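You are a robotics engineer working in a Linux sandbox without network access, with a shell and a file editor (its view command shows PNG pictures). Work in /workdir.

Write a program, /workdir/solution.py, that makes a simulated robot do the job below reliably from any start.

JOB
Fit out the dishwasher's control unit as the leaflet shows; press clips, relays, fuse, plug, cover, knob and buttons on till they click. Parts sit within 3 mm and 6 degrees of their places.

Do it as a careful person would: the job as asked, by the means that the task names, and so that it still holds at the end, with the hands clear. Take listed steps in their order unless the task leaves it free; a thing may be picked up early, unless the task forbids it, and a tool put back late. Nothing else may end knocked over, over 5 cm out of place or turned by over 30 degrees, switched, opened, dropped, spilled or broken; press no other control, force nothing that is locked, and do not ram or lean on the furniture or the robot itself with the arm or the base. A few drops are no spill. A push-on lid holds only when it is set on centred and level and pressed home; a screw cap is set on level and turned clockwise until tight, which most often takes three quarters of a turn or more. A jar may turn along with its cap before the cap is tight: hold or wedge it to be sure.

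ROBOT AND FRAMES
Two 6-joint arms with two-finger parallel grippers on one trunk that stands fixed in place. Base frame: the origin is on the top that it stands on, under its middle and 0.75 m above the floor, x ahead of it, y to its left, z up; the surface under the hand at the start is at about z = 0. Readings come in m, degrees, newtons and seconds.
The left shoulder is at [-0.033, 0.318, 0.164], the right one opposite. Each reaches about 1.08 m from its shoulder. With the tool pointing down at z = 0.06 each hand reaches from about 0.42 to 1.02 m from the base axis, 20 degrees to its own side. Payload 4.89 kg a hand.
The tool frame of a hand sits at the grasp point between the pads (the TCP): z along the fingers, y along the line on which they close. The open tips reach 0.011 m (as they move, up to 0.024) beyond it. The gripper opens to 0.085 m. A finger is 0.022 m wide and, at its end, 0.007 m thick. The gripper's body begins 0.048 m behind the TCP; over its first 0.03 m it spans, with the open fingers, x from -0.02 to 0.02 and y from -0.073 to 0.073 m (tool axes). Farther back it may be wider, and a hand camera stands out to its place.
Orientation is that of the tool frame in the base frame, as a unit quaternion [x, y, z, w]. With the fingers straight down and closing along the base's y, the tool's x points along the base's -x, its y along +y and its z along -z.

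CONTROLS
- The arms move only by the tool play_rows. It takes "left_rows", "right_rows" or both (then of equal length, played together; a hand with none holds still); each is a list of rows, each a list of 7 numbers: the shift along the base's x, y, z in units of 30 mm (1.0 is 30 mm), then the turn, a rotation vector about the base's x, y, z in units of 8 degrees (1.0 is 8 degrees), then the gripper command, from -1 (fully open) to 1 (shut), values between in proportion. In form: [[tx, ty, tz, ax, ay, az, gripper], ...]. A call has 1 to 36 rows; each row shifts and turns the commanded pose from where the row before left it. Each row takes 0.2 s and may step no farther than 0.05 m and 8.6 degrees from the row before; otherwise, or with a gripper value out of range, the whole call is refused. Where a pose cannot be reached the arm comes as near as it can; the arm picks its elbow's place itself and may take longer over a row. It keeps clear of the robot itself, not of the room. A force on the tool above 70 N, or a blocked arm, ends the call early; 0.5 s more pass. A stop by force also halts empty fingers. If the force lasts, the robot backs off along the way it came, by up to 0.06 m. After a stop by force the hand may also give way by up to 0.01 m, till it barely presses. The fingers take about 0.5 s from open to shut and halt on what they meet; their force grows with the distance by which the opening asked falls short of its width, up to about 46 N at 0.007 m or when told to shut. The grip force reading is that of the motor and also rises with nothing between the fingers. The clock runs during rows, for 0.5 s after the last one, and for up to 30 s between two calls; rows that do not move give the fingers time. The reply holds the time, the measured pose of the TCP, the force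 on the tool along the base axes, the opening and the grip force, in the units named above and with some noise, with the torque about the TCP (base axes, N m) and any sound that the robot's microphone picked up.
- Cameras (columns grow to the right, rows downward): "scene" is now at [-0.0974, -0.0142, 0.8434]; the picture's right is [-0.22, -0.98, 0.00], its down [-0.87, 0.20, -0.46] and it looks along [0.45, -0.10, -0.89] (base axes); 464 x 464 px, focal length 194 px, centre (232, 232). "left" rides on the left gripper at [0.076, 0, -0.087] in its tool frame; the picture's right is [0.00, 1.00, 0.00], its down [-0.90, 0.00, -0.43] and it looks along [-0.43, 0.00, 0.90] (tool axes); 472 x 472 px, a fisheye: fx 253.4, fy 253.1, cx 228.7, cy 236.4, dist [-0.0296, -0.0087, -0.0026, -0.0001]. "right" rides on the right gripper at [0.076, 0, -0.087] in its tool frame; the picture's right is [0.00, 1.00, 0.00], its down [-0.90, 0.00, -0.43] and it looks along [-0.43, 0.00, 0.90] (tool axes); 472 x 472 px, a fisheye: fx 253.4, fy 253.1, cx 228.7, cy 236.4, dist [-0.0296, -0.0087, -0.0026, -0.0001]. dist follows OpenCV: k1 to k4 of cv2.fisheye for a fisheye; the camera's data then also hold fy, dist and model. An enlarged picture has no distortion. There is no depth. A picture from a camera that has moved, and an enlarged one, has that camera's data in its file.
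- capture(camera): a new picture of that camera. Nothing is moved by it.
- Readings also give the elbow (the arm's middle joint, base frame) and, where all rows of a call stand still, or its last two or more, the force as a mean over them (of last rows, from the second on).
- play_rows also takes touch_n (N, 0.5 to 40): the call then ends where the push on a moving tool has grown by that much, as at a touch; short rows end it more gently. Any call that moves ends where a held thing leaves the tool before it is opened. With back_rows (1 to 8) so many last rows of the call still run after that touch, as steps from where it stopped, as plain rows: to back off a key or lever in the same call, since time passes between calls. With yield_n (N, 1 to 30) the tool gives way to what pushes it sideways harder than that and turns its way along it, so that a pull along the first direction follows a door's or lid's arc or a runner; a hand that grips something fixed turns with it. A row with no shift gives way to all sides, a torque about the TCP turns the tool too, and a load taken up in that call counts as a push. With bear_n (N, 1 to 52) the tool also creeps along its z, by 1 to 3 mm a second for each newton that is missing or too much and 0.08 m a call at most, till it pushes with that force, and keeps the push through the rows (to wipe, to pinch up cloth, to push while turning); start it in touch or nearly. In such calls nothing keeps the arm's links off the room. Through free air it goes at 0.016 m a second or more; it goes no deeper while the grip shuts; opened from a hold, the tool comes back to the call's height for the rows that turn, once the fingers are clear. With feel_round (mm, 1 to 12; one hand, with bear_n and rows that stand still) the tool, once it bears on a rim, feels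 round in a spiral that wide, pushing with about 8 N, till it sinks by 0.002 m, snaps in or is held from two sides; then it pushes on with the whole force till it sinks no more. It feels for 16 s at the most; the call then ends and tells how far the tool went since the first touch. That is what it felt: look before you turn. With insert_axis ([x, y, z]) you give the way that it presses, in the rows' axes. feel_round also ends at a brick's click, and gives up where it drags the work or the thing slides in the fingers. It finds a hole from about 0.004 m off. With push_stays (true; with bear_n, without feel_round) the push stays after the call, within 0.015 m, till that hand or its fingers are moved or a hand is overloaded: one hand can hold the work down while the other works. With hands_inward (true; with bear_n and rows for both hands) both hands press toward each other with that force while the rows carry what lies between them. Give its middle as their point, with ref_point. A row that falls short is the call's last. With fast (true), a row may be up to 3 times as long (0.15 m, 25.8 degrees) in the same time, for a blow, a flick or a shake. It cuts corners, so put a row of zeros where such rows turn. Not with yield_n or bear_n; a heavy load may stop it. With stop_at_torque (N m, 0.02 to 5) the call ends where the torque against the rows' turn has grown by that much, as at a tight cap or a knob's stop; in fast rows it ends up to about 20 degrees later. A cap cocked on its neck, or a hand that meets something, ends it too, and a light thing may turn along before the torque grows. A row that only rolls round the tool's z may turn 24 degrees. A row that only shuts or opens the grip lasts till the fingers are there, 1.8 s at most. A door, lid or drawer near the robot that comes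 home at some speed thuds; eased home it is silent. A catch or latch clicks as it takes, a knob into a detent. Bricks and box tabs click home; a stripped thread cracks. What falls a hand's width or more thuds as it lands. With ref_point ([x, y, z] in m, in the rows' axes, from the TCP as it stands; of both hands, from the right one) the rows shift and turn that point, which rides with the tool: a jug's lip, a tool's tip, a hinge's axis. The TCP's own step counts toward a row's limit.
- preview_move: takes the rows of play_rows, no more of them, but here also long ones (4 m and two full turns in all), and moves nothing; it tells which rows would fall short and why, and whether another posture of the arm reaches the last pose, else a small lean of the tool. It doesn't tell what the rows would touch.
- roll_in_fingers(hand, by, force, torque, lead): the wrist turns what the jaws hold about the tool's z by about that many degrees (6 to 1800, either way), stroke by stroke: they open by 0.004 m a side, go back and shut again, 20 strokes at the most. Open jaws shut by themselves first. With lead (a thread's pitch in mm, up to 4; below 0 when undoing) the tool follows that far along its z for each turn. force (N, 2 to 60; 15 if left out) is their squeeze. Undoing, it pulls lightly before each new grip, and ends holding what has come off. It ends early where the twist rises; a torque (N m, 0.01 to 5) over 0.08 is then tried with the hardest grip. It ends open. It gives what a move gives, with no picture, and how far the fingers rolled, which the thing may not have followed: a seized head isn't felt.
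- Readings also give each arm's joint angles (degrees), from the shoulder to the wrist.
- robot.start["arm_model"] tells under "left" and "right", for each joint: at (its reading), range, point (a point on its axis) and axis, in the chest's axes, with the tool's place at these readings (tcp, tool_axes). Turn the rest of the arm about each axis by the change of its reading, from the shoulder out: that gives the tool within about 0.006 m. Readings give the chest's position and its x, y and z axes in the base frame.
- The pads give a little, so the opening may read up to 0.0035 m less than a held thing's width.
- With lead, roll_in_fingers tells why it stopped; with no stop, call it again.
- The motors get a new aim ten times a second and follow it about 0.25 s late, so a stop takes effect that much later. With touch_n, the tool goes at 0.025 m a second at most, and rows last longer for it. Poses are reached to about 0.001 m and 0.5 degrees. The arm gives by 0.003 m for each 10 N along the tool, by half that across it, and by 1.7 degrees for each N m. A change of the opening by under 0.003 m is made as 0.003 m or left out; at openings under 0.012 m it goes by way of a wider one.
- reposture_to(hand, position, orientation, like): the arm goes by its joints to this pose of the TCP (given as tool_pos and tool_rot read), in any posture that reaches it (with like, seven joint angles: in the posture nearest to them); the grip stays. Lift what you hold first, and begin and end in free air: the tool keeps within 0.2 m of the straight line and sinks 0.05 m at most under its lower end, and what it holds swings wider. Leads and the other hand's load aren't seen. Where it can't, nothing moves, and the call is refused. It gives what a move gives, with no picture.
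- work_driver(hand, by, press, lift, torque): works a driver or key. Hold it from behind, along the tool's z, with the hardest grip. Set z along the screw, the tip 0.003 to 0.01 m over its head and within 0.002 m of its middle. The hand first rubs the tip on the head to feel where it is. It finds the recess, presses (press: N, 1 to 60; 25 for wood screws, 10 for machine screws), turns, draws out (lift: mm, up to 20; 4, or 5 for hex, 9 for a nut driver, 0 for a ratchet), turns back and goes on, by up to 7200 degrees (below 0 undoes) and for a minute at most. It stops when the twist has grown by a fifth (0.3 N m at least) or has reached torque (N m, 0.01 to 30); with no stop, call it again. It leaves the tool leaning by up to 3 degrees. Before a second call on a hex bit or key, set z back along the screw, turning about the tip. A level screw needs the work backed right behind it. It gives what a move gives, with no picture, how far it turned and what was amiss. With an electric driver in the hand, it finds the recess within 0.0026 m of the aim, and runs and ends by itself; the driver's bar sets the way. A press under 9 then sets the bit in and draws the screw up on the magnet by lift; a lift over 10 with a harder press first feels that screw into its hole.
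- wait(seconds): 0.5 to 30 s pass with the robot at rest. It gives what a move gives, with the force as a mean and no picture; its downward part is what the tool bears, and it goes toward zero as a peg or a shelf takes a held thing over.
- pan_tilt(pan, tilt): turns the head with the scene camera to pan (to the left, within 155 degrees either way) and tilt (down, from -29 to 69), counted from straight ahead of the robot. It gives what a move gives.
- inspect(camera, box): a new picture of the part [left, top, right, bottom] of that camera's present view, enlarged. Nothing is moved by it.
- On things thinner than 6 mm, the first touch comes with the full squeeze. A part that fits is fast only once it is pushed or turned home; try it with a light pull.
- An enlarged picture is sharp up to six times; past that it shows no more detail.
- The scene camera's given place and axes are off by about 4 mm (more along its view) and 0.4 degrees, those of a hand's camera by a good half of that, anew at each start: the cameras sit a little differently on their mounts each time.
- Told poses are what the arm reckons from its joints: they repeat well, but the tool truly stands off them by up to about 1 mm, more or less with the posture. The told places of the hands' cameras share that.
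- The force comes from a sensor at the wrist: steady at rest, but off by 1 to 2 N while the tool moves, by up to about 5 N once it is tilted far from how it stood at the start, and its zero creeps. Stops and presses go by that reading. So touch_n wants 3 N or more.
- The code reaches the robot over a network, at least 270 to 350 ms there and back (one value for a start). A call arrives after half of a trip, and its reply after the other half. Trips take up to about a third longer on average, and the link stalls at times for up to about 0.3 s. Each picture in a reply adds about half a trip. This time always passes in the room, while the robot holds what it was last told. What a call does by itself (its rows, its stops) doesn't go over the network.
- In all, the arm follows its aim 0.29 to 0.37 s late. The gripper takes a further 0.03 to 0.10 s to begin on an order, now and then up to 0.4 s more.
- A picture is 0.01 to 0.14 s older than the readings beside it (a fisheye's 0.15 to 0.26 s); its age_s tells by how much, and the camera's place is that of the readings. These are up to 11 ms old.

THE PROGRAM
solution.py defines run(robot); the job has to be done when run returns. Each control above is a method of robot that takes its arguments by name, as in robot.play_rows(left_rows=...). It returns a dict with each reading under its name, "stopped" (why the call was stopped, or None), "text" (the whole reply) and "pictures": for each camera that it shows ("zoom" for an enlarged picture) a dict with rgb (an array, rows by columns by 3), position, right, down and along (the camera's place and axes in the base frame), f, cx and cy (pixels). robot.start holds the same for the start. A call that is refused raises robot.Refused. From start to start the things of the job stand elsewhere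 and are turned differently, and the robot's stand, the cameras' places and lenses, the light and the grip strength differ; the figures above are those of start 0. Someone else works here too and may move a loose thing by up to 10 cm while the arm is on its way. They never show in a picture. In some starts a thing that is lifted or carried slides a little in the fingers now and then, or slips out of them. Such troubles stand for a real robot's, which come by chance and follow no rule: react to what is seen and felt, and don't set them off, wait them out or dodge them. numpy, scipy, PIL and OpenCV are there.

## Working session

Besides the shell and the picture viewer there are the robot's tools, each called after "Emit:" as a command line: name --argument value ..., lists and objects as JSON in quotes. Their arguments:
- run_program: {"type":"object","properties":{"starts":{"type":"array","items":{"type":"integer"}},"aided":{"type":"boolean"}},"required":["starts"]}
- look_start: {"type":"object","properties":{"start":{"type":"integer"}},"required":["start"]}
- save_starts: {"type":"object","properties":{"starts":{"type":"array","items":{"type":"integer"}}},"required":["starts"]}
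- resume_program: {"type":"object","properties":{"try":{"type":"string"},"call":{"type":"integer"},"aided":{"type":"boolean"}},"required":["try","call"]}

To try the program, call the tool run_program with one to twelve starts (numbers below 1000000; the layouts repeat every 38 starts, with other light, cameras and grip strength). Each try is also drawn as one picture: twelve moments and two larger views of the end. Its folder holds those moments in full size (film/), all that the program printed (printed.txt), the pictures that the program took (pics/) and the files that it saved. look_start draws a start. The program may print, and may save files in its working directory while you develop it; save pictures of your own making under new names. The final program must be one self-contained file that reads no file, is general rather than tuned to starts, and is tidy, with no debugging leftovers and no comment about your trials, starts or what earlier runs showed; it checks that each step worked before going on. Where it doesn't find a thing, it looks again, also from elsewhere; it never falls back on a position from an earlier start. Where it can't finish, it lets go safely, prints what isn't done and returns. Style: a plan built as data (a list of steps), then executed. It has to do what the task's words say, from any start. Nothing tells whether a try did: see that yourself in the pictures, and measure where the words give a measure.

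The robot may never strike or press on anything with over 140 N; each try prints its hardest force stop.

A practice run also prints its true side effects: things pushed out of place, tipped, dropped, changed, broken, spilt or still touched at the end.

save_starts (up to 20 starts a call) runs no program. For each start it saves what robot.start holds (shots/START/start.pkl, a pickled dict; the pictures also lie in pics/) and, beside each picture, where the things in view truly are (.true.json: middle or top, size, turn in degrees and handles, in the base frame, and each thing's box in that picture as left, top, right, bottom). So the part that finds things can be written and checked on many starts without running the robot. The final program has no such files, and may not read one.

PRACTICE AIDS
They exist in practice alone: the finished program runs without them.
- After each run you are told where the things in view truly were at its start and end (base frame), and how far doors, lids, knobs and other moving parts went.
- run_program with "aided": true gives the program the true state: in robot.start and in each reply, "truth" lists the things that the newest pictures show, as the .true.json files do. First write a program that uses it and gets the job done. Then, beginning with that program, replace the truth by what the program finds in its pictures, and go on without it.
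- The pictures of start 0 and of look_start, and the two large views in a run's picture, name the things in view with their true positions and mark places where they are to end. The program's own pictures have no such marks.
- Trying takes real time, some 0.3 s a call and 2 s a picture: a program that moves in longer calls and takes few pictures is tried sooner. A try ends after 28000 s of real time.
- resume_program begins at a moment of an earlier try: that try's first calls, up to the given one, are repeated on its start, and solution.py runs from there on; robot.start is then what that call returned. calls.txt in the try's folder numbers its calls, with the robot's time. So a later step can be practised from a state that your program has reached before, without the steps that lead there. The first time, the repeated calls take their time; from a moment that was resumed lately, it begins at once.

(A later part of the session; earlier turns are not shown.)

```bash
cd /workdir; cat > truth_all.py <<'E'
import json,pickle,sys
import numpy as np
T={}
for s in range(38):
    things={}
    for c in ['scene','left','right']:
        d=json.load(open(f'shots/{s}/pics/000_{c}.true.json'))
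        for v in d['things']:
            things[(v['name'],tuple(v['centre']))]=v
    T[s]=list(things.values())
pickle.dump(T,open('truth.pkl','wb'))
names=sorted(set(v['name'] for s in T for v in T[s]))
print(names)
for n in ['control unit parts board','control housing','circuit card','control unit leaflet']:
    print(n)
    for s in T:
        b=[v for v in T[s] if v['name']=='control unit parts board'][0]
        for v in T[s]:
            if v['name']==n: print('  ',s,v['centre'],np.round(np.array(v['centre'])-b['centre'],3)[:2],v.get('yaw'),v.get('tilt'),v.get('foot_top_z'))
E
python3 truth_all.py
```

```text
['blue relay', 'circuit card', 'coding plug', 'control cover', 'control housing', 'control unit leaflet', 'control unit parts board', 'fuse', 'green button', 'orange relay', 'program knob', 'red button', 'teal napkin', 'white clip']
control unit parts board
   0 [0.31, -0.13, 0.009] [0. 0.] -90.0 0 [0.0, 0.017]
   1 [0.306, -0.029, 0.009] [0. 0.] -90.0 0 [0.0, 0.017]
   2 [0.31, -0.13, 0.009] [0. 0.] -90.0 0 [0.0, 0.017]
   3 [0.31, -0.13, 0.009] [0. 0.] -90.0 0 [0.0, 0.017]
   4 [0.308, -0.128, 0.009] [0. 0.] -90.0 0 [0.0, 0.017]
   5 [0.31, -0.13, 0.009] [0. 0.] -90.0 0 [0.0, 0.017]
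   6 [0.302, -0.134, 0.009] [0. 0.] -90.0 0 [0.0, 0.017]
   7 [0.308, -0.129, 0.009] [0. 0.] -90.0 0 [0.0, 0.017]
   8 [0.31, -0.13, 0.009] [0. 0.] -90.0 0 [0.0, 0.017]
   9 [0.31, -0.08, 0.009] [0. 0.] -90.0 0 [0.0, 0.017]
   10 [0.31, -0.13, 0.009] [0. 0.] -90.0 0 [0.0, 0.017]
   11 [0.31, -0.08, 0.009] [0. 0.] -90.0 0 [0.0, 0.017]
   12 [0.31, -0.13, 0.009] [0. 0.] -90.0 0 [0.0, 0.017]
   13 [0.31, -0.13, 0.009] [0. 0.] -90.0 0 [0.0, 0.017]
   14 [0.307, -0.078, 0.009] [0. 0.] -91.0 0 [0.0, 0.017]
   15 [0.31, -0.13, 0.009] [0. 0.] -90.0 0 [0.0, 0.017]
   16 [0.31, -0.13, 0.009] [0. 0.] -90.0 0 [0.0, 0.017]
   17 [0.31, -0.13, 0.009] [0. 0.] -90.0 0 [0.0, 0.017]
   18 [0.31, -0.13, 0.009] [0. 0.] -90.0 0 [0.0, 0.017]
   19 [0.31, -0.13, 0.009] [0. 0.] -90.0 0 [0.0, 0.017]
   20 [0.31, -0.13, 0.009] [0. 0.] -90.0 0 [0.0, 0.017]
   21 [0.306, -0.134, 0.009] [0. 0.] -91.0 0 [0.0, 0.017]
   22 [0.31, -0.13, 0.009] [0. 0.] -90.0 0 [0.0, 0.017]
   23 [0.31, -0.13, 0.009] [0. 0.] -90.0 0 [0.0, 0.017]
   24 [0.31, -0.13, 0.009] [0. 0.] -90.0 0 [0.0, 0.017]
   25 [0.31, -0.13, 0.009] [0. 0.] -90.0 0 [0.0, 0.017]
   26 [0.31, -0.08, 0.009] [0. 0.] -90.0 0 [0.0, 0.017]
   27 [0.31, -0.13, 0.009] [0. 0.] -90.0 0 [0.0, 0.017]
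   28 [0.31, -0.13, 0.009] [0. 0.] -90.0 0 [0.0, 0.017]
   29 [0.31, -0.13, 0.009] [0. 0.] -90.0 0 [0.0, 0.017]
   30 [0.308, -0.129, 0.009] [0. 0.] -90.0 0 [0.0, 0.017]
   31 [0.307, -0.081, 0.009] [0. 0.] -90.0 0 [0.0, 0.017]
   32 [0.31, -0.13, 0.009] [0. 0.] -90.0 0 [0.0, 0.017]
   33 [0.31, -0.03, 0.009] [0. 0.] -90.0 0 [0.0, 0.017]
   34 [0.31, -0.13, 0.009] [0. 0.] -90.0 0 [0.0, 0.017]
   35 [0.31, -0.13, 0.009] [0. 0.] -90.0 0 [0.0, 0.017]
   36 [0.31, -0.13, 0.009] [0. 0.] -90.0 0 [0.0, 0.017]
   37 [0.31, -0.13, 0.009] [0. 0.] -90.0 0 [0.0, 0.017]
control housing
   0 [0.268, -0.12, 0.028] [-0.042  0.01 ] -90.0 0 [0.009, 0.047]
   1 [0.231, -0.015, 0.026] [-0.075  0.014] 171.0 1 [0.004, 0.048]
   2 [0.22, -0.07, 0.026] [-0.09  0.06] 28.0 2 [0.002, 0.05]
   3 [0.197, -0.094, 0.025] [-0.113  0.036] 173.0 2 [0.002, 0.048]
   4 [0.224, -0.155, 0.026] [-0.084 -0.027] 162.0 2 [0.003, 0.049]
   5 [0.268, -0.12, 0.028] [-0.042  0.01 ] -90.0 0 [0.009, 0.047]
   6 [0.222, -0.07, 0.028] [-0.08   0.064] 85.0 3 [0.005, 0.052]
   7 [0.266, -0.119, 0.028] [-0.042  0.01 ] -90.0 0 [0.009, 0.047]
   8 [0.191, -0.121, 0.026] [-0.119  0.009] 130.0 1 [0.005, 0.048]
   9 [0.268, -0.07, 0.028] [-0.042  0.01 ] -90.0 0 [0.009, 0.047]
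   10 [0.19, -0.124, 0.028] [-0.12   0.006] 118.0 0 [0.009, 0.047]
   11 [0.268, -0.07, 0.028] [-0.042  0.01 ] -90.0 0 [0.009, 0.047]
   12 [0.229, -0.089, 0.026] [-0.081  0.041] 14.0 2 [0.004, 0.049]
   13 [0.213, -0.082, 0.027] [-0.097  0.048] 137.0 1 [0.006, 0.047]
   14 [0.194, -0.088, 0.025] [-0.113 -0.01 ] -11.0 3 [-0.001, 0.051]
   15 [0.204, -0.168, 0.026] [-0.106 -0.038] -6.0 4 [-0.001, 0.052]
   16 [0.206, -0.097, 0.026] [-0.104  0.033] 30.0 3 [-0.001, 0.052]
   17 [0.268, -0.12, 0.028] [-0.042  0.01 ] -90.0 0 [0.009, 0.047]
   18 [0.193, -0.087, 0.025] [-0.117  0.043] 3.0 3 [-0.001, 0.05]
   19 [0.2, -0.125, 0.025] [-0.11   0.005] 160.0 2 [0.001, 0.05]
   20 [0.268, -0.12, 0.028] [-0.042  0.01 ] -90.0 0 [0.009, 0.047]
   21 [0.264, -0.123, 0.028] [-0.042  0.011] -91.0 0 [0.009, 0.047]
   22 [0.268, -0.12, 0.028] [-0.042  0.01 ] -90.0 0 [0.009, 0.047]
   23 [0.214, -0.167, 0.026] [-0.096 -0.037] -172.0 2 [0.003, 0.048]
   24 [0.201, -0.071, 0.025] [-0.109  0.059] 169.0 2 [0.002, 0.049]
   25 [0.241, -0.122, 0.028] [-0.069  0.008] 73.0 3 [0.004, 0.053]
   26 [0.196, -0.043, 0.025] [-0.114  0.037] 173.0 2 [0.002, 0.048]
   27 [0.195, -0.101, 0.026] [-0.115  0.029] -49.0 4 [-0.001, 0.053]
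   28 [0.213, -0.11, 0.026] [-0.097  0.02 ] -88.0 3 [0.003, 0.049]
   29 [0.183, -0.101, 0.026] [-0.127  0.029] 72.0 5 [-0.001, 0.052]
   30 [0.2, -0.099, 0.025] [-0.108  0.03 ] 151.0 3 [0.0, 0.051]
   31 [0.199, -0.073, 0.027] [-0.108  0.008] 130.0 1 [0.006, 0.047]
   32 [0.199, -0.11, 0.025] [-0.111  0.02 ] 157.0 3 [0.0, 0.05]
   33 [0.199, 0.0, 0.025] [-0.111  0.03 ] -18.0 3 [-0.001, 0.051]
   34 [0.206, -0.138, 0.026] [-0.104 -0.008] 153.0 3 [0.001, 0.05]
   35 [0.268, -0.12, 0.028] [-0.042  0.01 ] -90.0 0 [0.009, 0.047]
   36 [0.268, -0.12, 0.028] [-0.042  0.01 ] -90.0 0 [0.009, 0.047]
   37 [0.268, -0.12, 0.028] [-0.042  0.01 ] -90.0 0 [0.009, 0.047]
circuit card
   0 [0.263, 0.145, 0.044] [-0.047  0.275] 93.0 0 [0.017, 0.07]
   1 [0.162, 0.168, 0.035] [-0.144  0.197] 98.0 9 [0.0, 0.071]
   2 [0.262, 0.136, 0.042] [-0.048  0.266] 8.0 6 [0.009, 0.076]
   3 [0.21, 0.123, 0.042] [-0.1    0.253] 133.0 9 [0.0, 0.085]
   4 [0.233, 0.12, 0.044] [-0.075  0.248] 150.0 0 [0.017, 0.07]
   5 [0.214, 0.11, 0.043] [-0.096  0.24 ] -69.0 12 [0.0, 0.086]
   6 [0.215, 0.171, 0.042] [-0.087  0.305] 169.0 6 [0.008, 0.076]
   7 [0.223, 0.102, 0.044] [-0.085  0.231] 89.0 0 [0.017, 0.07]
   8 [0.24, 0.119, 0.044] [-0.07   0.249] -123.0 0 [0.017, 0.07]
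   9 [0.243, 0.164, 0.044] [-0.067  0.244] -66.0 0 [0.017, 0.07]
   10 [0.205, 0.179, 0.041] [-0.105  0.309] 159.0 9 [0.0, 0.081]
   11 [0.24, 0.183, 0.044] [-0.07   0.263] -13.0 0 [0.017, 0.07]
   12 [0.225, 0.158, 0.044] [-0.085  0.288] -22.0 0 [0.017, 0.071]
   13 [0.221, 0.19, 0.041] [-0.089  0.32 ] 2.0 6 [0.008, 0.073]
   14 [0.235, 0.131, 0.043] [-0.072  0.209] -180.0 7 [0.009, 0.076]
   15 [0.205, 0.165, 0.041] [-0.105  0.295] -112.0 12 [0.0, 0.082]
   16 [0.177, 0.119, 0.039] [-0.133  0.249] -16.0 7 [0.0, 0.077]
   17 [0.232, 0.086, 0.044] [-0.078  0.216] -165.0 0 [0.017, 0.07]
   18 [0.243, 0.132, 0.044] [-0.067  0.262] 104.0 0 [0.017, 0.07]
   19 [0.227, 0.105, 0.044] [-0.083  0.235] 79.0 0 [0.017, 0.07]
   20 [0.27, 0.11, 0.044] [-0.04  0.24] -90.0 0 [0.017, 0.07]
   21 [0.187, 0.134, 0.039] [-0.119  0.268] -139.0 8 [0.0, 0.079]
   22 [0.208, 0.133, 0.042] [-0.102  0.263] 99.0 13 [0.0, 0.083]
   23 [0.237, 0.103, 0.044] [-0.073  0.233] -116.0 0 [0.017, 0.07]
   24 [0.271, 0.13, 0.044] [-0.039  0.26 ] -116.0 0 [0.017, 0.07]
   25 [0.167, 0.112, 0.036] [-0.143  0.242] 81.0 10 [0.0, 0.072]
   26 [0.221, 0.144, 0.044] [-0.089  0.224] -160.0 0 [0.017, 0.07]
   27 [0.2, 0.145, 0.041] [-0.11   0.275] 24.0 9 [0.0, 0.081]
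   28 [0.22, 0.141, 0.044] [-0.09   0.271] 58.0 0 [0.017, 0.07]
   29 [0.222, 0.13, 0.043] [-0.088  0.26 ] -13.0 9 [0.0, 0.086]
   30 [0.189, 0.15, 0.04] [-0.119  0.279] 41.0 8 [0.0, 0.08]
   31 [0.245, 0.177, 0.044] [-0.062  0.258] -81.0 0 [0.017, 0.07]
   32 [0.206, 0.144, 0.042] [-0.104  0.274] 36.0 9 [0.0, 0.083]
   33 [0.238, 0.215, 0.044] [-0.072  0.245] -174.0 0 [0.017, 0.07]
   34 [0.178, 0.124, 0.039] [-0.132  0.254] -20.0 7 [0.0, 0.077]
   35 [0.199, 0.164, 0.041] [-0.111  0.294] -26.0 9 [0.0, 0.081]
   36 [0.21, 0.144, 0.042] [-0.1    0.274] 60.0 10 [0.0, 0.085]
   37 [0.224, 0.145, 0.044] [-0.086  0.275] 42.0 0 [0.017, 0.07]
control unit leaflet
   0 [0.62, -0.128, 0.133] [0.31  0.002] -88.0 0 [0.0, 0.265]
   1 [0.572, -0.144, 0.133] [ 0.266 -0.115] -88.0 0 [0.0, 0.265]
   2 [0.578, -0.24, 0.133] [ 0.268 -0.11 ] -86.0 0 [0.0, 0.265]
   3 [0.618, -0.131, 0.133] [ 0.308 -0.001] -89.0 0 [0.0, 0.265]
   4 [0.616, -0.215, 0.133] [ 0.308 -0.087] -92.0 0 [0.0, 0.265]
   5 [0.598, -0.115, 0.133] [0.288 0.015] -92.0 0 [0.0, 0.265]
   6 [0.602, -0.208, 0.133] [ 0.3   -0.074] -89.0 0 [0.0, 0.265]
   7 [0.612, -0.144, 0.133] [ 0.304 -0.015] -90.0 0 [0.0, 0.265]
   8 [0.605, -0.131, 0.133] [ 0.295 -0.001] -89.0 0 [0.0, 0.265]
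   9 [0.6, -0.08, 0.133] [0.29 0.  ] -90.0 0 [0.0, 0.265]
   10 [0.614, -0.155, 0.133] [ 0.304 -0.025] -86.0 0 [0.0, 0.265]
   11 [0.627, -0.051, 0.133] [0.317 0.029] -90.0 0 [0.0, 0.265]
   12 [0.617, -0.161, 0.133] [ 0.307 -0.031] -93.0 0 [0.0, 0.265]
   13 [0.586, -0.176, 0.133] [ 0.276 -0.046] -88.0 0 [0.0, 0.265]
   14 [0.61, -0.039, 0.133] [0.303 0.039] -88.0 0 [0.0, 0.265]
   15 [0.602, -0.121, 0.133] [0.292 0.009] -91.0 0 [0.0, 0.265]
   16 [0.614, -0.097, 0.133] [0.304 0.033] -88.0 0 [0.0, 0.265]
   17 [0.608, -0.203, 0.133] [ 0.298 -0.073] -92.0 0 [0.0, 0.265]
   18 [0.618, -0.015, 0.133] [0.308 0.115] -90.0 0 [0.0, 0.265]
   19 [0.62, -0.174, 0.133] [ 0.31  -0.044] -91.0 0 [0.0, 0.265]
   20 [0.61, -0.141, 0.133] [ 0.3   -0.011] -91.0 0 [0.0, 0.265]
   21 [0.617, -0.097, 0.133] [0.311 0.037] -90.0 0 [0.0, 0.265]
   22 [0.616, -0.069, 0.133] [0.306 0.061] -91.0 0 [0.0, 0.265]
   23 [0.623, -0.124, 0.133] [0.313 0.006] -91.0 0 [0.0, 0.265]
   24 [0.612, -0.187, 0.133] [ 0.302 -0.057] -92.0 0 [0.0, 0.265]
   25 [0.612, -0.106, 0.133] [0.302 0.024] -93.0 0 [0.0, 0.265]
   26 [0.602, -0.101, 0.133] [ 0.292 -0.021] -85.0 0 [0.0, 0.265]
   27 [0.618, -0.114, 0.133] [0.308 0.016] -89.0 0 [0.0, 0.265]
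   28 [0.614, -0.136, 0.133] [ 0.304 -0.006] -90.0 0 [0.0, 0.265]
   29 [0.613, -0.051, 0.133] [0.303 0.079] -89.0 0 [0.0, 0.265]
   30 [0.612, -0.03, 0.133] [0.304 0.099] -93.0 0 [0.0, 0.265]
   31 [0.611, -0.052, 0.133] [0.304 0.029] -87.0 0 [0.0, 0.265]
   32 [0.612, -0.125, 0.133] [0.302 0.005] -91.0 0 [0.0, 0.265]
   33 [0.603, -0.056, 0.133] [ 0.293 -0.026] -90.0 0 [0.0, 0.265]
   34 [0.61, -0.117, 0.133] [0.3   0.013] -89.0 0 [0.0, 0.265]
   35 [0.619, -0.153, 0.133] [ 0.309 -0.023] -87.0 0 [0.0, 0.265]
   36 [0.614, -0.22, 0.133] [ 0.304 -0.09 ] -86.0 0 [0.0, 0.265]
   37 [0.611, -0.141, 0.133] [ 0.301 -0.011] -87.0 0 [0.0, 0.265]
```

```bash
cd /workdir; python3 -c "
import pickle,numpy as np
T=pickle.load(open('truth.pkl','rb'))
for s in T:
    b=[v for v in T[s] if v['name']=='control unit parts board'][0]
    out=[]
    for v in T[s]:
        if v['name'] in ('control unit parts board','control housing','circuit card','control unit leaflet','teal napkin'): continue
        r=np.round((np.array(v['centre'])-[b['centre'][0],b['centre'][1],0])*1000).astype(int)
        nm=''.join(w[0] for w in v['name'].split())
        if v['name'] in('control cover','program knob','green button','coding plug') and v['yaw']==-90 and v['tilt']==0: continue
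        out.append(f\"{nm}({r[0]},{r[1]},{r[2]} y{v.get('yaw',0):.0f} t{v.get('tilt')})\")
    print(s,len(T[s]),' '.join(out))
"
```

```text
0 16 wc(46,-242,16 y59 t0) wc(124,-240,7 y-37 t0) br(103,319,18 y73 t90) br(159,48,9 y-68 t90) or(142,-58,11 y105 t90) f(161,122,7 y65 t90) rb(142,-182,8 y-47 t180)
1 16 wc(123,-250,7 y84 t90) wc(71,-264,16 y-141 t0) br(75,301,18 y-23 t90) br(170,198,9 y-76 t90) or(114,169,20 y148 t90) f(182,127,7 y14 t90) rb(132,-133,8 y56 t0)
2 16 wc(47,-288,16 y-19 t0) wc(89,-303,16 y-7 t0) br(75,250,25 y-90 t0) br(161,189,9 y12 t90) or(107,-36,20 y-83 t90) f(155,143,7 y-86 t90) rb(130,19,8 y16 t0)
3 16 wc(102,-264,16 y-19 t0) wc(57,-276,16 y96 t0) br(68,294,19 y172 t97) br(143,201,9 y42 t90) or(144,8,11 y-83 t90) f(33,-102,16 y79 t90) rb(144,-117,8 y6 t0)
4 16 wc(105,-288,16 y-84 t0) wc(133,-253,7 y-83 t90) br(104,290,18 y-81 t90) br(116,13,18 y-97 t90) or(132,-127,11 y-177 t90) f(136,-58,7 y-118 t90) rb(159,3,8 y79 t0)
5 16 wc(110,-302,16 y145 t0) wc(45,-313,16 y-159 t0) br(89,312,18 y-75 t90) br(143,42,9 y141 t90) or(131,-89,13 y112 t101) f(142,-38,7 y-23 t90) rb(149,-218,8 y-161 t0)
6 16 wc(48,-249,16 y-94 t0) wc(49,-303,16 y-35 t0) br(39,246,18 y-176 t90) br(25,191,18 y151 t90) or(167,209,11 y73 t90) f(162,75,7 y25 t90) rb(157,-90,8 y-71 t0)
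7 16 wc(114,-289,16 y-95 t0) wc(106,-258,16 y130 t0) br(39,276,18 y95 t90) br(163,171,9 y143 t90) or(146,-96,11 y-14 t90) f(146,28,7 y-59 t90) rb(131,-199,8 y125 t0)
8 16 wc(125,-265,7 y91 t90) wc(90,-301,16 y-177 t0) br(114,249,18 y-55 t90) br(163,46,9 y-60 t90) or(158,174,11 y126 t90) f(150,123,7 y-89 t90) rb(152,-84,8 y28 t0)
9 16 wc(108,-228,16 y-67 t0) wc(72,-269,16 y-90 t0) br(75,250,25 y-90 t0) br(40,196,18 y-57 t90) or(162,94,11 y110 t90) f(147,26,7 y35 t90) rb(160,-204,8 y3 t0)
10 16 wc(81,-280,16 y-113 t0) wc(53,-316,16 y125 t0) br(36,224,18 y-74 t90) br(159,99,9 y-17 t90) or(146,152,11 y-39 t90) f(159,-83,7 y110 t90) rb(149,-144,8 y89 t0)
11 16 wc(63,-272,16 y35 t0) wc(50,-318,16 y-178 t0) br(85,296,18 y-19 t90) br(160,172,9 y-128 t90) or(123,205,17 y95 t122) f(129,116,10 y50 t106) rb(154,-45,8 y14 t0)
12 16 wc(124,-260,7 y-167 t0) wc(81,-226,16 y64 t0) br(112,310,18 y-28 t90) br(26,161,18 y156 t90) or(128,105,14 y-81 t56) f(123,155,12 y90 t119) rb(174,70,8 y-3 t0)
13 16 wc(85,-273,16 y131 t0) wc(51,-280,16 y42 t0) br(102,308,18 y162 t90) br(136,177,9 y38 t90) or(130,-29,15 y123 t90) f(139,-80,7 y70 t90) rb(144,-159,8 y165 t180)
14 16 wc(72,-251,16 y-91 t0) wc(125,-322,7 y88 t89) br(103,293,18 y115 t90) br(136,11,9 y-51 t90) or(166,137,11 y-122 t90) f(152,65,7 y120 t90) cp(75,1,23 y-91 t0) cc(-45,-244,36 y-91 t0) pk(74,-81,19 y-91 t0) gb(73,-151,17 y-91 t0) rb(36,48,17 y35 t0)
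15 16 wc(77,-292,16 y92 t0) wc(124,-291,7 y-92 t90) br(35,235,18 y75 t90) br(114,-14,18 y155 t90) or(166,-168,11 y74 t90) f(156,1,7 y34 t90) rb(138,-95,8 y87 t0)
16 16 wc(109,-293,16 y-15 t0) wc(123,-228,7 y133 t0) br(40,257,18 y-20 t90) br(39,206,18 y14 t90) or(109,-149,20 y102 t90) f(162,-101,7 y-54 t90) rb(168,-42,8 y179 t0)
17 16 wc(124,-281,7 y-127 t0) wc(59,-248,16 y157 t0) br(94,308,18 y15 t90) br(162,186,9 y-9 t90) or(109,207,20 y177 t90) f(153,-93,7 y-118 t90) rb(127,-184,9 y-88 t90)
18 16 wc(110,-312,16 y-154 t0) wc(71,-267,16 y56 t0) br(41,272,18 y-86 t90) br(128,171,13 y-34 t80) or(140,76,11 y43 t90) f(130,-38,7 y90 t90) rb(112,-201,17 y-67 t0)
19 16 wc(125,-268,7 y-4 t0) wc(56,-295,16 y-36 t0) br(83,311,18 y-114 t90) br(146,-17,9 y105 t90) or(166,122,11 y103 t90) f(39,36,16 y8 t90) rb(162,-118,8 y-8 t0)
20 16 wc(125,-295,7 y45 t0) wc(88,-263,16 y-160 t0) br(62,317,18 y-69 t90) br(153,120,9 y-38 t90) or(139,164,11 y126 t90) f(115,66,16 y172 t90) rb(129,-8,9 y-91 t89)
21 16 wc(78,-260,16 y153 t0) wc(93,-305,16 y41 t0) br(77,250,25 y-91 t0) br(157,136,9 y131 t90) or(146,-51,11 y9 t90) f(162,65,7 y173 t90) cp(75,2,23 y-91 t0) cc(-44,-244,36 y-91 t0) pk(74,-80,19 y-91 t0) gb(73,-150,17 y-91 t0) rb(148,-182,8 y-132 t0)
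22 16 wc(108,-273,16 y-177 t0) wc(108,-225,16 y-46 t0) br(123,305,15 y-170 t86) br(138,177,9 y-2 t90) or(110,-20,20 y98 t90) f(168,91,7 y-145 t90) rb(176,-164,8 y121 t0)
23 16 wc(102,-308,16 y-166 t0) wc(112,-264,16 y-50 t0) br(43,225,18 y95 t90) br(42,100,19 y-81 t97) or(130,220,16 y52 t102) f(114,-173,16 y39 t90) rb(178,-87,8 y-77 t0)
24 16 wc(100,-318,16 y-74 t0) wc(61,-316,16 y166 t0) br(90,315,18 y143 t90) br(146,193,9 y2 t90) or(135,137,14 y-132 t65) f(160,-41,7 y78 t90) rb(147,65,8 y66 t0)
25 16 wc(47,-262,16 y-118 t0) wc(91,-291,16 y-66 t0) br(24,245,18 y-176 t90) br(145,48,9 y106 t90) or(130,148,15 y-134 t77) f(141,95,7 y-7 t90) rb(147,-84,8 y-53 t0)
26 16 wc(75,-250,16 y-90 t0) wc(124,-263,7 y-19 t0) br(96,314,18 y-56 t90) br(114,178,18 y44 t90) or(131,-34,15 y28 t90) f(142,66,7 y62 t90) rb(131,-103,8 y-135 t0)
27 16 wc(142,-279,7 y-63 t180) wc(85,-311,16 y69 t0) br(114,303,18 y-143 t90) br(42,41,18 y-83 t90) or(151,17,11 y25 t90) f(152,114,7 y-81 t90) rb(172,-57,8 y-83 t0)
28 16 wc(92,-316,16 y130 t0) wc(125,-223,7 y149 t0) br(56,313,18 y109 t90) br(158,-83,9 y-73 t90) or(151,11,11 y-148 t90) f(129,-150,11 y-166 t85) rb(160,92,8 y63 t0)
29 16 wc(99,-276,16 y-67 t0) wc(111,-308,16 y-88 t0) br(75,250,25 y-90 t0) br(21,124,18 y-7 t90) or(155,-24,11 y152 t90) f(142,163,7 y118 t90) rb(109,46,17 y117 t0)
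30 16 wc(126,-317,7 y-85 t0) wc(75,-298,16 y-90 t0) br(48,302,18 y140 t90) br(129,37,13 y-141 t79) or(151,148,11 y-127 t90) f(162,200,7 y-88 t90) rb(131,-169,9 y-99 t90)
31 16 wc(68,-279,16 y137 t0) wc(125,-269,7 y-102 t0) br(38,246,18 y170 t90) br(156,46,9 y-141 t90) or(153,-176,11 y-8 t90) f(159,175,7 y-130 t90) rb(108,-134,17 y-123 t0)
32 16 wc(139,-316,7 y-144 t180) wc(110,-228,16 y-29 t0) br(111,266,18 y-72 t90) br(163,-79,9 y132 t90) or(164,47,11 y115 t90) f(166,102,7 y-92 t90) rb(157,-136,8 y-109 t0)
33 16 wc(106,-223,16 y5 t0) wc(63,-282,16 y-59 t0) br(112,232,18 y71 t90) br(37,34,18 y3 t90) or(132,-127,14 y-81 t65) f(154,79,7 y92 t90) rb(144,9,8 y43 t180)
34 16 wc(107,-271,16 y145 t0) wc(101,-303,16 y165 t0) br(13,257,18 y141 t90) br(167,80,9 y-97 t90) or(109,88,20 y-8 t90) f(22,185,16 y-120 t90) rb(151,4,8 y157 t0)
35 16 wc(109,-222,16 y-35 t0) wc(51,-255,16 y-31 t0) br(36,225,18 y-6 t90) br(19,148,18 y30 t90) or(146,-142,11 y-159 t90) f(168,-14,7 y18 t90) rb(177,-210,8 y-176 t0)
36 16 wc(54,-275,16 y-36 t0) wc(45,-238,16 y166 t0) br(88,307,18 y175 t90) br(107,202,18 y179 t90) or(132,20,11 y92 t90) f(156,-35,7 y47 t90) rb(143,-160,8 y-85 t0)
37 16 wc(123,-233,7 y-28 t0) wc(47,-235,16 y-65 t0) br(105,294,18 y-29 t90) br(133,-30,9 y-16 t90) or(131,111,14 y-78 t61) f(114,149,16 y3 t90) rb(150,62,8 y-147 t0)
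```

```bash
cd /workdir; cat > solution.py <<'E'
import numpy as np
from PIL import Image
def run(robot):
    s=robot.start
    p=np.array(s['left_tool_pos']); q=np.array(s['right_tool_pos'])
    n=12
    dl=(np.array([0.40,0.40,0.36])-p)/n/0.03
    dr=(np.array([0.40,-0.62,0.36])-q)/n/0.03
    r=robot.play_rows(left_rows=[[*dl,0,0,0,-1]]*n,right_rows=[[*dr,0,0,0,-1]]*n)
    print(r['text'], list(r['pictures']))
    r=robot.capture(camera='scene')
    print(r['text'])
    for box in ([170,120,270,220],[175,125,225,175],[215,125,265,175],[175,165,225,215],[215,165,265,215],[150,190,320,290]):
        r=robot.inspect(camera='scene',box=box)
        print(r['text'], {k:(v if k!='rgb' else v.shape) for k,v in r['pictures']['zoom'].items()})
E
```

```text
(no output)
```

Emit:
run_program --starts '[0]'

```text
start 0: the program ran to its end; ended at 7 s after 8 calls; force stops 0; side effects: none; picture: runs/003_start0/film.png
truly, at the start (base frame, m): control housing middle [0.268, -0.12, 0.028], turned -90.0 degrees; circuit card middle [0.263, 0.145, 0.044], turned 93.0 degrees; white clip middle [0.356, -0.372, 0.016], turned 59.0 degrees; white clip middle [0.434, -0.37, 0.007], turned -37.0 degrees; blue relay middle [0.413, 0.189, 0.018], turned 73.0 degrees; blue relay middle [0.469, -0.082, 0.009], turned -68.0 degrees; orange relay middle [0.452, -0.188, 0.011], turned 105.0 degrees; fuse middle [0.471, -0.008, 0.007], turned 65.0 degrees; coding plug middle [0.385, -0.128, 0.023], turned -90.0 degrees; control cover middle [0.268, -0.375, 0.036], turned -90.0 degrees; program knob middle [0.385, -0.21, 0.019], turned -90.0 degrees; green button middle [0.385, -0.28, 0.017], turned -90.0 degrees; red button middle [0.452, -0.312, 0.008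], turned -47.0 degrees; teal napkin middle [0.42, -0.605, 0.019], its own corners [[0.491, -0.613, 0.002], [0.465, -0.687, 0.001], [0.424, -0.636, 0.049], [0.442, -0.522, 0.001]], 26% lying open; control unit leaflet middle [0.62, -0.128, 0.133], turned -88.0 degrees; control unit parts board middle [0.31, -0.13, 0.009], turned -90.0 degrees
truly, at the end (base frame, m): control housing middle [0.268, -0.12, 0.028], turned -90.0 degrees; circuit card middle [0.263, 0.145, 0.044], turned 93.0 degrees; white clip middle [0.356, -0.372, 0.016], turned 59.0 degrees; white clip middle [0.434, -0.37, 0.007], turned -37.0 degrees; blue relay middle [0.413, 0.189, 0.018], turned 73.0 degrees; blue relay middle [0.469, -0.082, 0.009], turned -68.0 degrees; orange relay middle [0.452, -0.188, 0.011], turned 105.0 degrees; fuse middle [0.471, -0.008, 0.007], turned 65.0 degrees; coding plug middle [0.385, -0.128, 0.023], turned -90.0 degrees; control cover middle [0.268, -0.375, 0.036], turned -90.0 degrees; program knob middle [0.385, -0.21, 0.019], turned -90.0 degrees; green button middle [0.385, -0.28, 0.017], turned -90.0 degrees; red button middle [0.452, -0.312, 0.008], turned -47.0 degrees; teal napkin middle [0.42, -0.605, 0.019], its own corners [[0.491, -0.613, 0.002], [0.465, -0.687, 0.001], [0.424, -0.636, 0.049], [0.442, -0.522, 0.001]], 26% lying open; green shorts middle [0.502, 0.379, 0.031], its own corners (two of the hem, then the upper outer ends) [[0.542, 0.425, 0.001], [0.436, 0.406, 0.001], [0.424, 0.394, 0.034], [0.499, 0.484, 0.002]], the middle of its top edge [0.422, 0.344, 0.057], 22% lying open
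oint angles: [-20.0, -24.4, 0.0, 106.9, 82.4, 89.8, -20.0]
left_elbow: [-0.1031, 0.353, 0.551]
right_tool_pos: [0.4007, -0.6203, 0.359]
right_tool_rot: [0.0, 1.0, 0.001, 0.0]
right_force: [0.1, 0.3, -0.4]
right_ft_torque: [-0.05, 0.01, 0.0]
right_finger_gap: 0.0852
right_finger_force: 0.1
right_joint angles: [-50.3, -16.3, 0.0, 102.0, 85.6, 90.0, -50.3]
right_elbow: [-0.011, -0.3241, 0.5722]
left joints allow a turn about the tool's z of: [150.0, -190.0]
right joints allow a turn about the tool's z of: [220.0, -120.0]
chest position: [0.0001, 0.0001, 0.164]
chest axes: [[1.0, 0.0, 0.0], [0.0, 1.0, 0.0], [0.0, 0.0, 1.0]]
head pan, tilt: [-12.8, 62.6] []
taken
4.64 times; it has an f, cx and cy of its own {'position': array([-0.0974, -0.0142,  0.8434]), 'right': array([-0.2211, -0.9752,  0.    ]), 'down': array([-0.866 ,  0.1964, -0.4598]), 'along': array([ 0.4484, -0.1017, -0.888 ]), 'f': 899.4, 'cx': 287.7, 'cy': 519.7, 'age_s': 0.098, 'rgb': (464, 464, 3)}
9.28 times; it has an f, cx and cy of its own {'position': array([-0.0974, -0.0142,  0.8434]), 'right': array([-0.2211, -0.9752,  0.    ]), 'down': array([-0.866 ,  0.1964, -0.4598]), 'along': array([ 0.4484, -0.1017, -0.888 ]), 'f': 1798.8, 'cx': 529.0, 'cy': 993.0, 'age_s': 0.103, 'rgb': (464, 464, 3)}
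9.28 times; it has an f, cx and cy of its own {'position': array([-0.0974, -0.0142,  0.8434]), 'right': array([-0.2211, -0.9752,  0.    ]), 'down': array([-0.866 ,  0.1964, -0.4598]), 'along': array([ 0.4484, -0.1017, -0.888 ]), 'f': 1798.8, 'cx': 157.8, 'cy': 993.0, 'age_s': 0.108, 'rgb': (464, 464, 3)}
9.28 times; it has an f, cx and cy of its own {'position': array([-0.0974, -0.0142,  0.8434]), 'right': array([-0.2211, -0.9752,  0.    ]), 'down': array([-0.866 ,  0.1964, -0.4598]), 'along': array([ 0.4484, -0.1017, -0.888 ]), 'f': 1798.8, 'cx': 529.0, 'cy': 621.8, 'age_s': 0.08, 'rgb': (464, 464, 3)}
9.28 times; it has an f, cx and cy of its own {'position': array([-0.0974, -0.0142,  0.8434]), 'right': array([-0.2211, -0.9752,  0.    ]), 'down': array([-0.866 ,  0.1964, -0.4598]), 'along': array([ 0.4484, -0.1017, -0.888 ]), 'f': 1798.8, 'cx': 157.8, 'cy': 621.8, 'age_s': 0.095, 'rgb': (464, 464, 3)}
2.73 times; it has an f, cx and cy of its own {'position': array([-0.0974, -0.0142,  0.8434]), 'right': array([-0.2211, -0.9752,  0.    ]), 'down': array([-0.866 ,  0.1964, -0.4598]), 'along': array([ 0.4484, -0.1017, -0.888 ]), 'f': 529.1, 'cx': 223.8, 'cy': 210.2, 'age_s': 0.091, 'rgb': (464, 464, 3)}
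```

```bash
cd /workdir; ls -R runs | head -50; cat runs/003_start0/calls.txt; cat runs/003_start0/printed.txt | head -40
```

```text
runs:
003_start0

runs/003_start0:
calls.txt
film
film.png
pics
printed.txt
solution.py

runs/003_start0/film:
00_0s.png
01_0s.png
02_0s.png
03_4s.png
04_4s.png
05_4s.png
06_4s.png
07_4s.png
08_4s.png
09_7s.png
10_7s.png
11_7s.png

runs/003_start0/pics:
000_left.json
000_left.png
000_right.json
000_right.png
000_scene.json
000_scene.png
002_scene.json
002_scene.png
003_zoom.json
003_zoom.png
004_zoom.json
004_zoom.png
005_zoom.json
005_zoom.png
006_zoom.json
006_zoom.png
007_zoom.json
007_zoom.png
008_zoom.json
008_zoom.png
1 3.2 s play_rows
2 3.5 s capture
3 4.0 s inspect
4 4.5 s inspect
5 5.0 s inspect
6 5.4 s inspect
7 5.9 s inspect
8 6.4 s inspect
clock: 3.2
left_tool_pos: [0.4, 0.4001, 0.3597]
left_tool_rot: [0.0, 1.0, -0.003, 0.0]
left_force: [-0.4, -0.1, 0.1]
left_ft_torque: [0.01, -0.06, 0.01]
left_finger_gap: 0.0852
left_finger_force: 0.1
left_joint angles: [-20.0, -24.4, 0.0, 106.9, 82.4, 89.8, -20.0]
left_elbow: [-0.1031, 0.353, 0.551]
right_tool_pos: [0.4007, -0.6203, 0.359]
right_tool_rot: [0.0, 1.0, 0.001, 0.0]
right_force: [0.1, 0.3, -0.4]
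right_ft_torque: [-0.05, 0.01, 0.0]
right_finger_gap: 0.0852
right_finger_force: 0.1
right_joint angles: [-50.3, -16.3, 0.0, 102.0, 85.6, 90.0, -50.3]
right_elbow: [-0.011, -0.3241, 0.5722]
left joints allow a turn about the tool's z of: [150.0, -190.0]
right joints allow a turn about the tool's z of: [220.0, -120.0]
chest position: [0.0001, 0.0001, 0.164]
chest axes: [[1.0, 0.0, 0.0], [0.0, 1.0, 0.0], [0.0, 0.0, 1.0]]
head pan, tilt: [-12.8, 62.6] []
taken
4.64 times; it has an f, cx and cy of its own {'position': array([-0.0974, -0.0142,  0.8434]), 'right': array([-0.2211, -0.9752,  0.    ]), 'down': array([-0.866 ,  0.1964, -0.4598]), 'along': array([ 0.4484, -0.1017, -0.888 ]), 'f': 899.4, 'cx': 287.7, 'cy': 519.7, 'age_s': 0.098, 'rgb': (464, 464, 3)}
9.28 times; it has an f, cx and cy of its own {'position': array([-0.0974, -0.0142,  0.8434]), 'right': array([-0.2211, -0.9752,  0.    ]), 'down': array([-0.866 ,  0.1964, -0.4598]), 'along': array([ 0.4484, -0.1017, -0.888 ]), 'f': 1798.8, 'cx': 529.0, 'cy': 993.0, 'age_s': 0.103, 'rgb': (464, 464, 3)}
9.28 times; it has an f, cx and cy of its own {'position': array([-0.0974, -0.0142,  0.8434]), 'right': array([-0.2211, -0.9752,  0.    ]), 'down': array([-0.866 ,  0.1964, -0.4598]), 'along': array([ 0.4484, -0.1017, -0.888 ]), 'f': 1798.8, 'cx': 157.8, 'cy': 993.0, 'age_s': 0.108, 'rgb': (464, 464, 3)}
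9.28 times; it has an f, cx and cy of its own {'position': array([-0.0974, -0.0142,  0.8434]), 'right': array([-0.2211, -0.9752,  0.    ]), 'down': array([-0.866 ,  0.1964, -0.4598]), 'along': array([ 0.4484, -0.1017, -0.888 ]), 'f': 1798.8, 'cx': 529.0, 'cy': 621.8, 'age_s': 0.08, 'rgb': (464, 464, 3)}
9.28 times; it has an f, cx and cy of its own {'position': array([-0.0974, -0.0142,  0.8434]), 'right': array([-0.2211, -0.9752,  0.    ]), 'down': array([-0.866 ,  0.1964, -0.4598]), 'along': array([ 0.4484, -0.1017, -0.888 ]), 'f': 1798.8, 'cx': 157.8, 'cy': 621.8, 'age_s': 0.095, 'rgb': (464, 464, 3)}
2.73 times; it has an f, cx and cy of its own {'position': array([-0.0974, -0.0142,  0.8434]), 'right': array([-0.2211, -0.9752,  0.    ]), 'down': array([-0.866 ,  0.1964, -0.4598]), 'along': array([ 0.4484, -0.1017, -0.888 ]), 'f': 529.1, 'cx': 223.8, 'cy': 210.2, 'age_s': 0.091, 'rgb': (464, 464, 3)}
```

View /workdir/runs/003_start0/film.png

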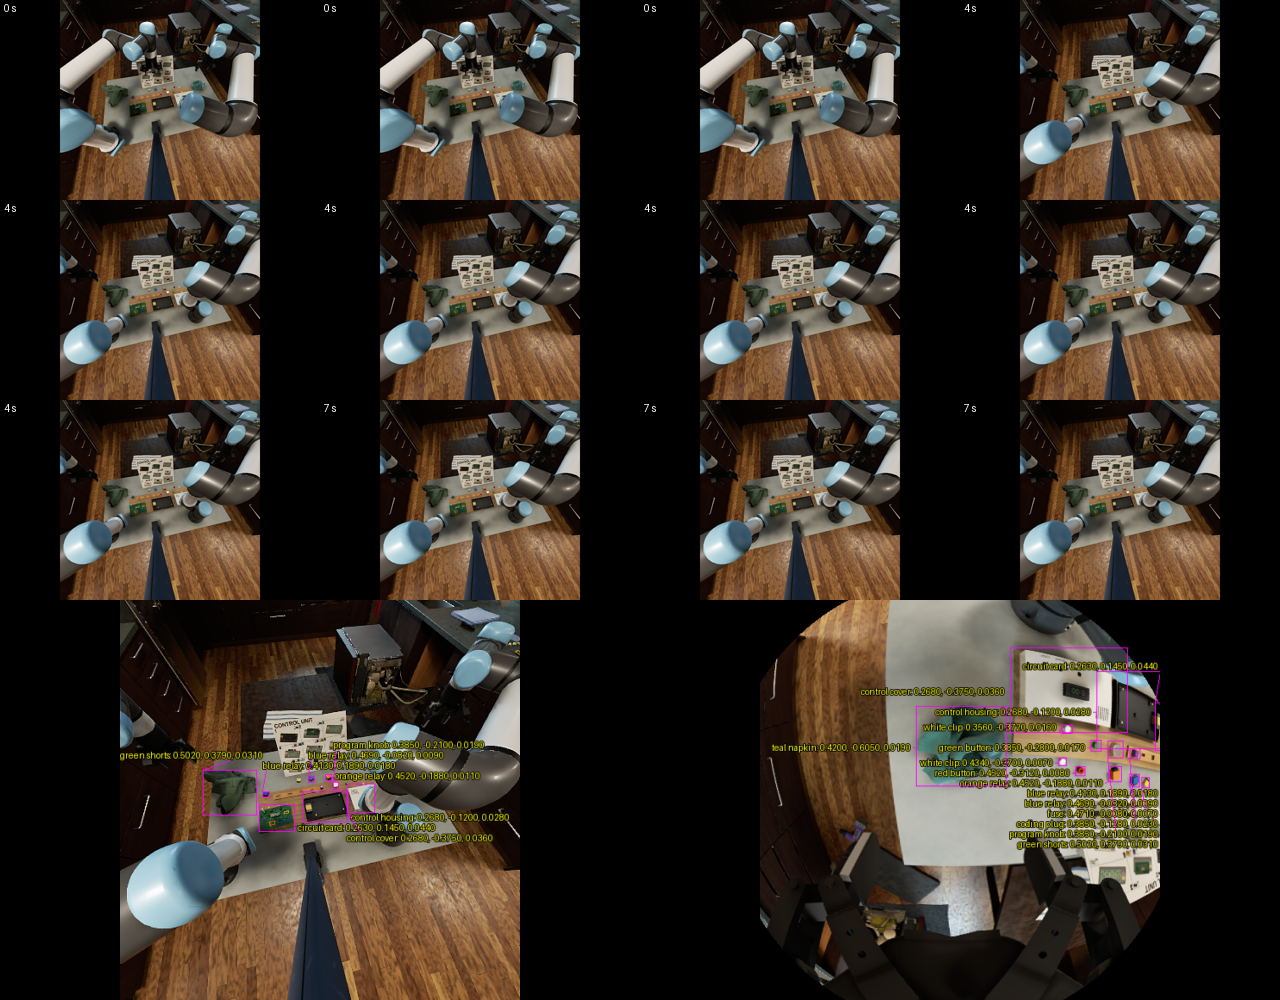

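```bash
cd /workdir; cat > mont.py <<'E'
import sys
from PIL import Image
def mont(files,out,cols,scale=1.0):
    ims=[Image.open(f).convert('RGB') for f in files]
    ims=[i.resize((int(i.width*scale),int(i.height*scale)),Image.LANCZOS) for i in ims]
    w=max(i.width for i in ims);h=max(i.height for i in ims)
    rows=(len(ims)+cols-1)//cols
    M=Image.new('RGB',(w*cols,h*rows))
    for k,i in enumerate(ims): M.paste(i,((k%cols)*w,(k//cols)*h))
    M.save(out)
if __name__=='__main__':
    mont(sys.argv[4:],sys.argv[1],int(sys.argv[2]),float(sys.argv[3]))
E
mkdir -p v; python3 mont.py v/a.png 2 1.5 runs/003_start0/pics/00[3-8]_zoom.png
```

```text
(no output)
```

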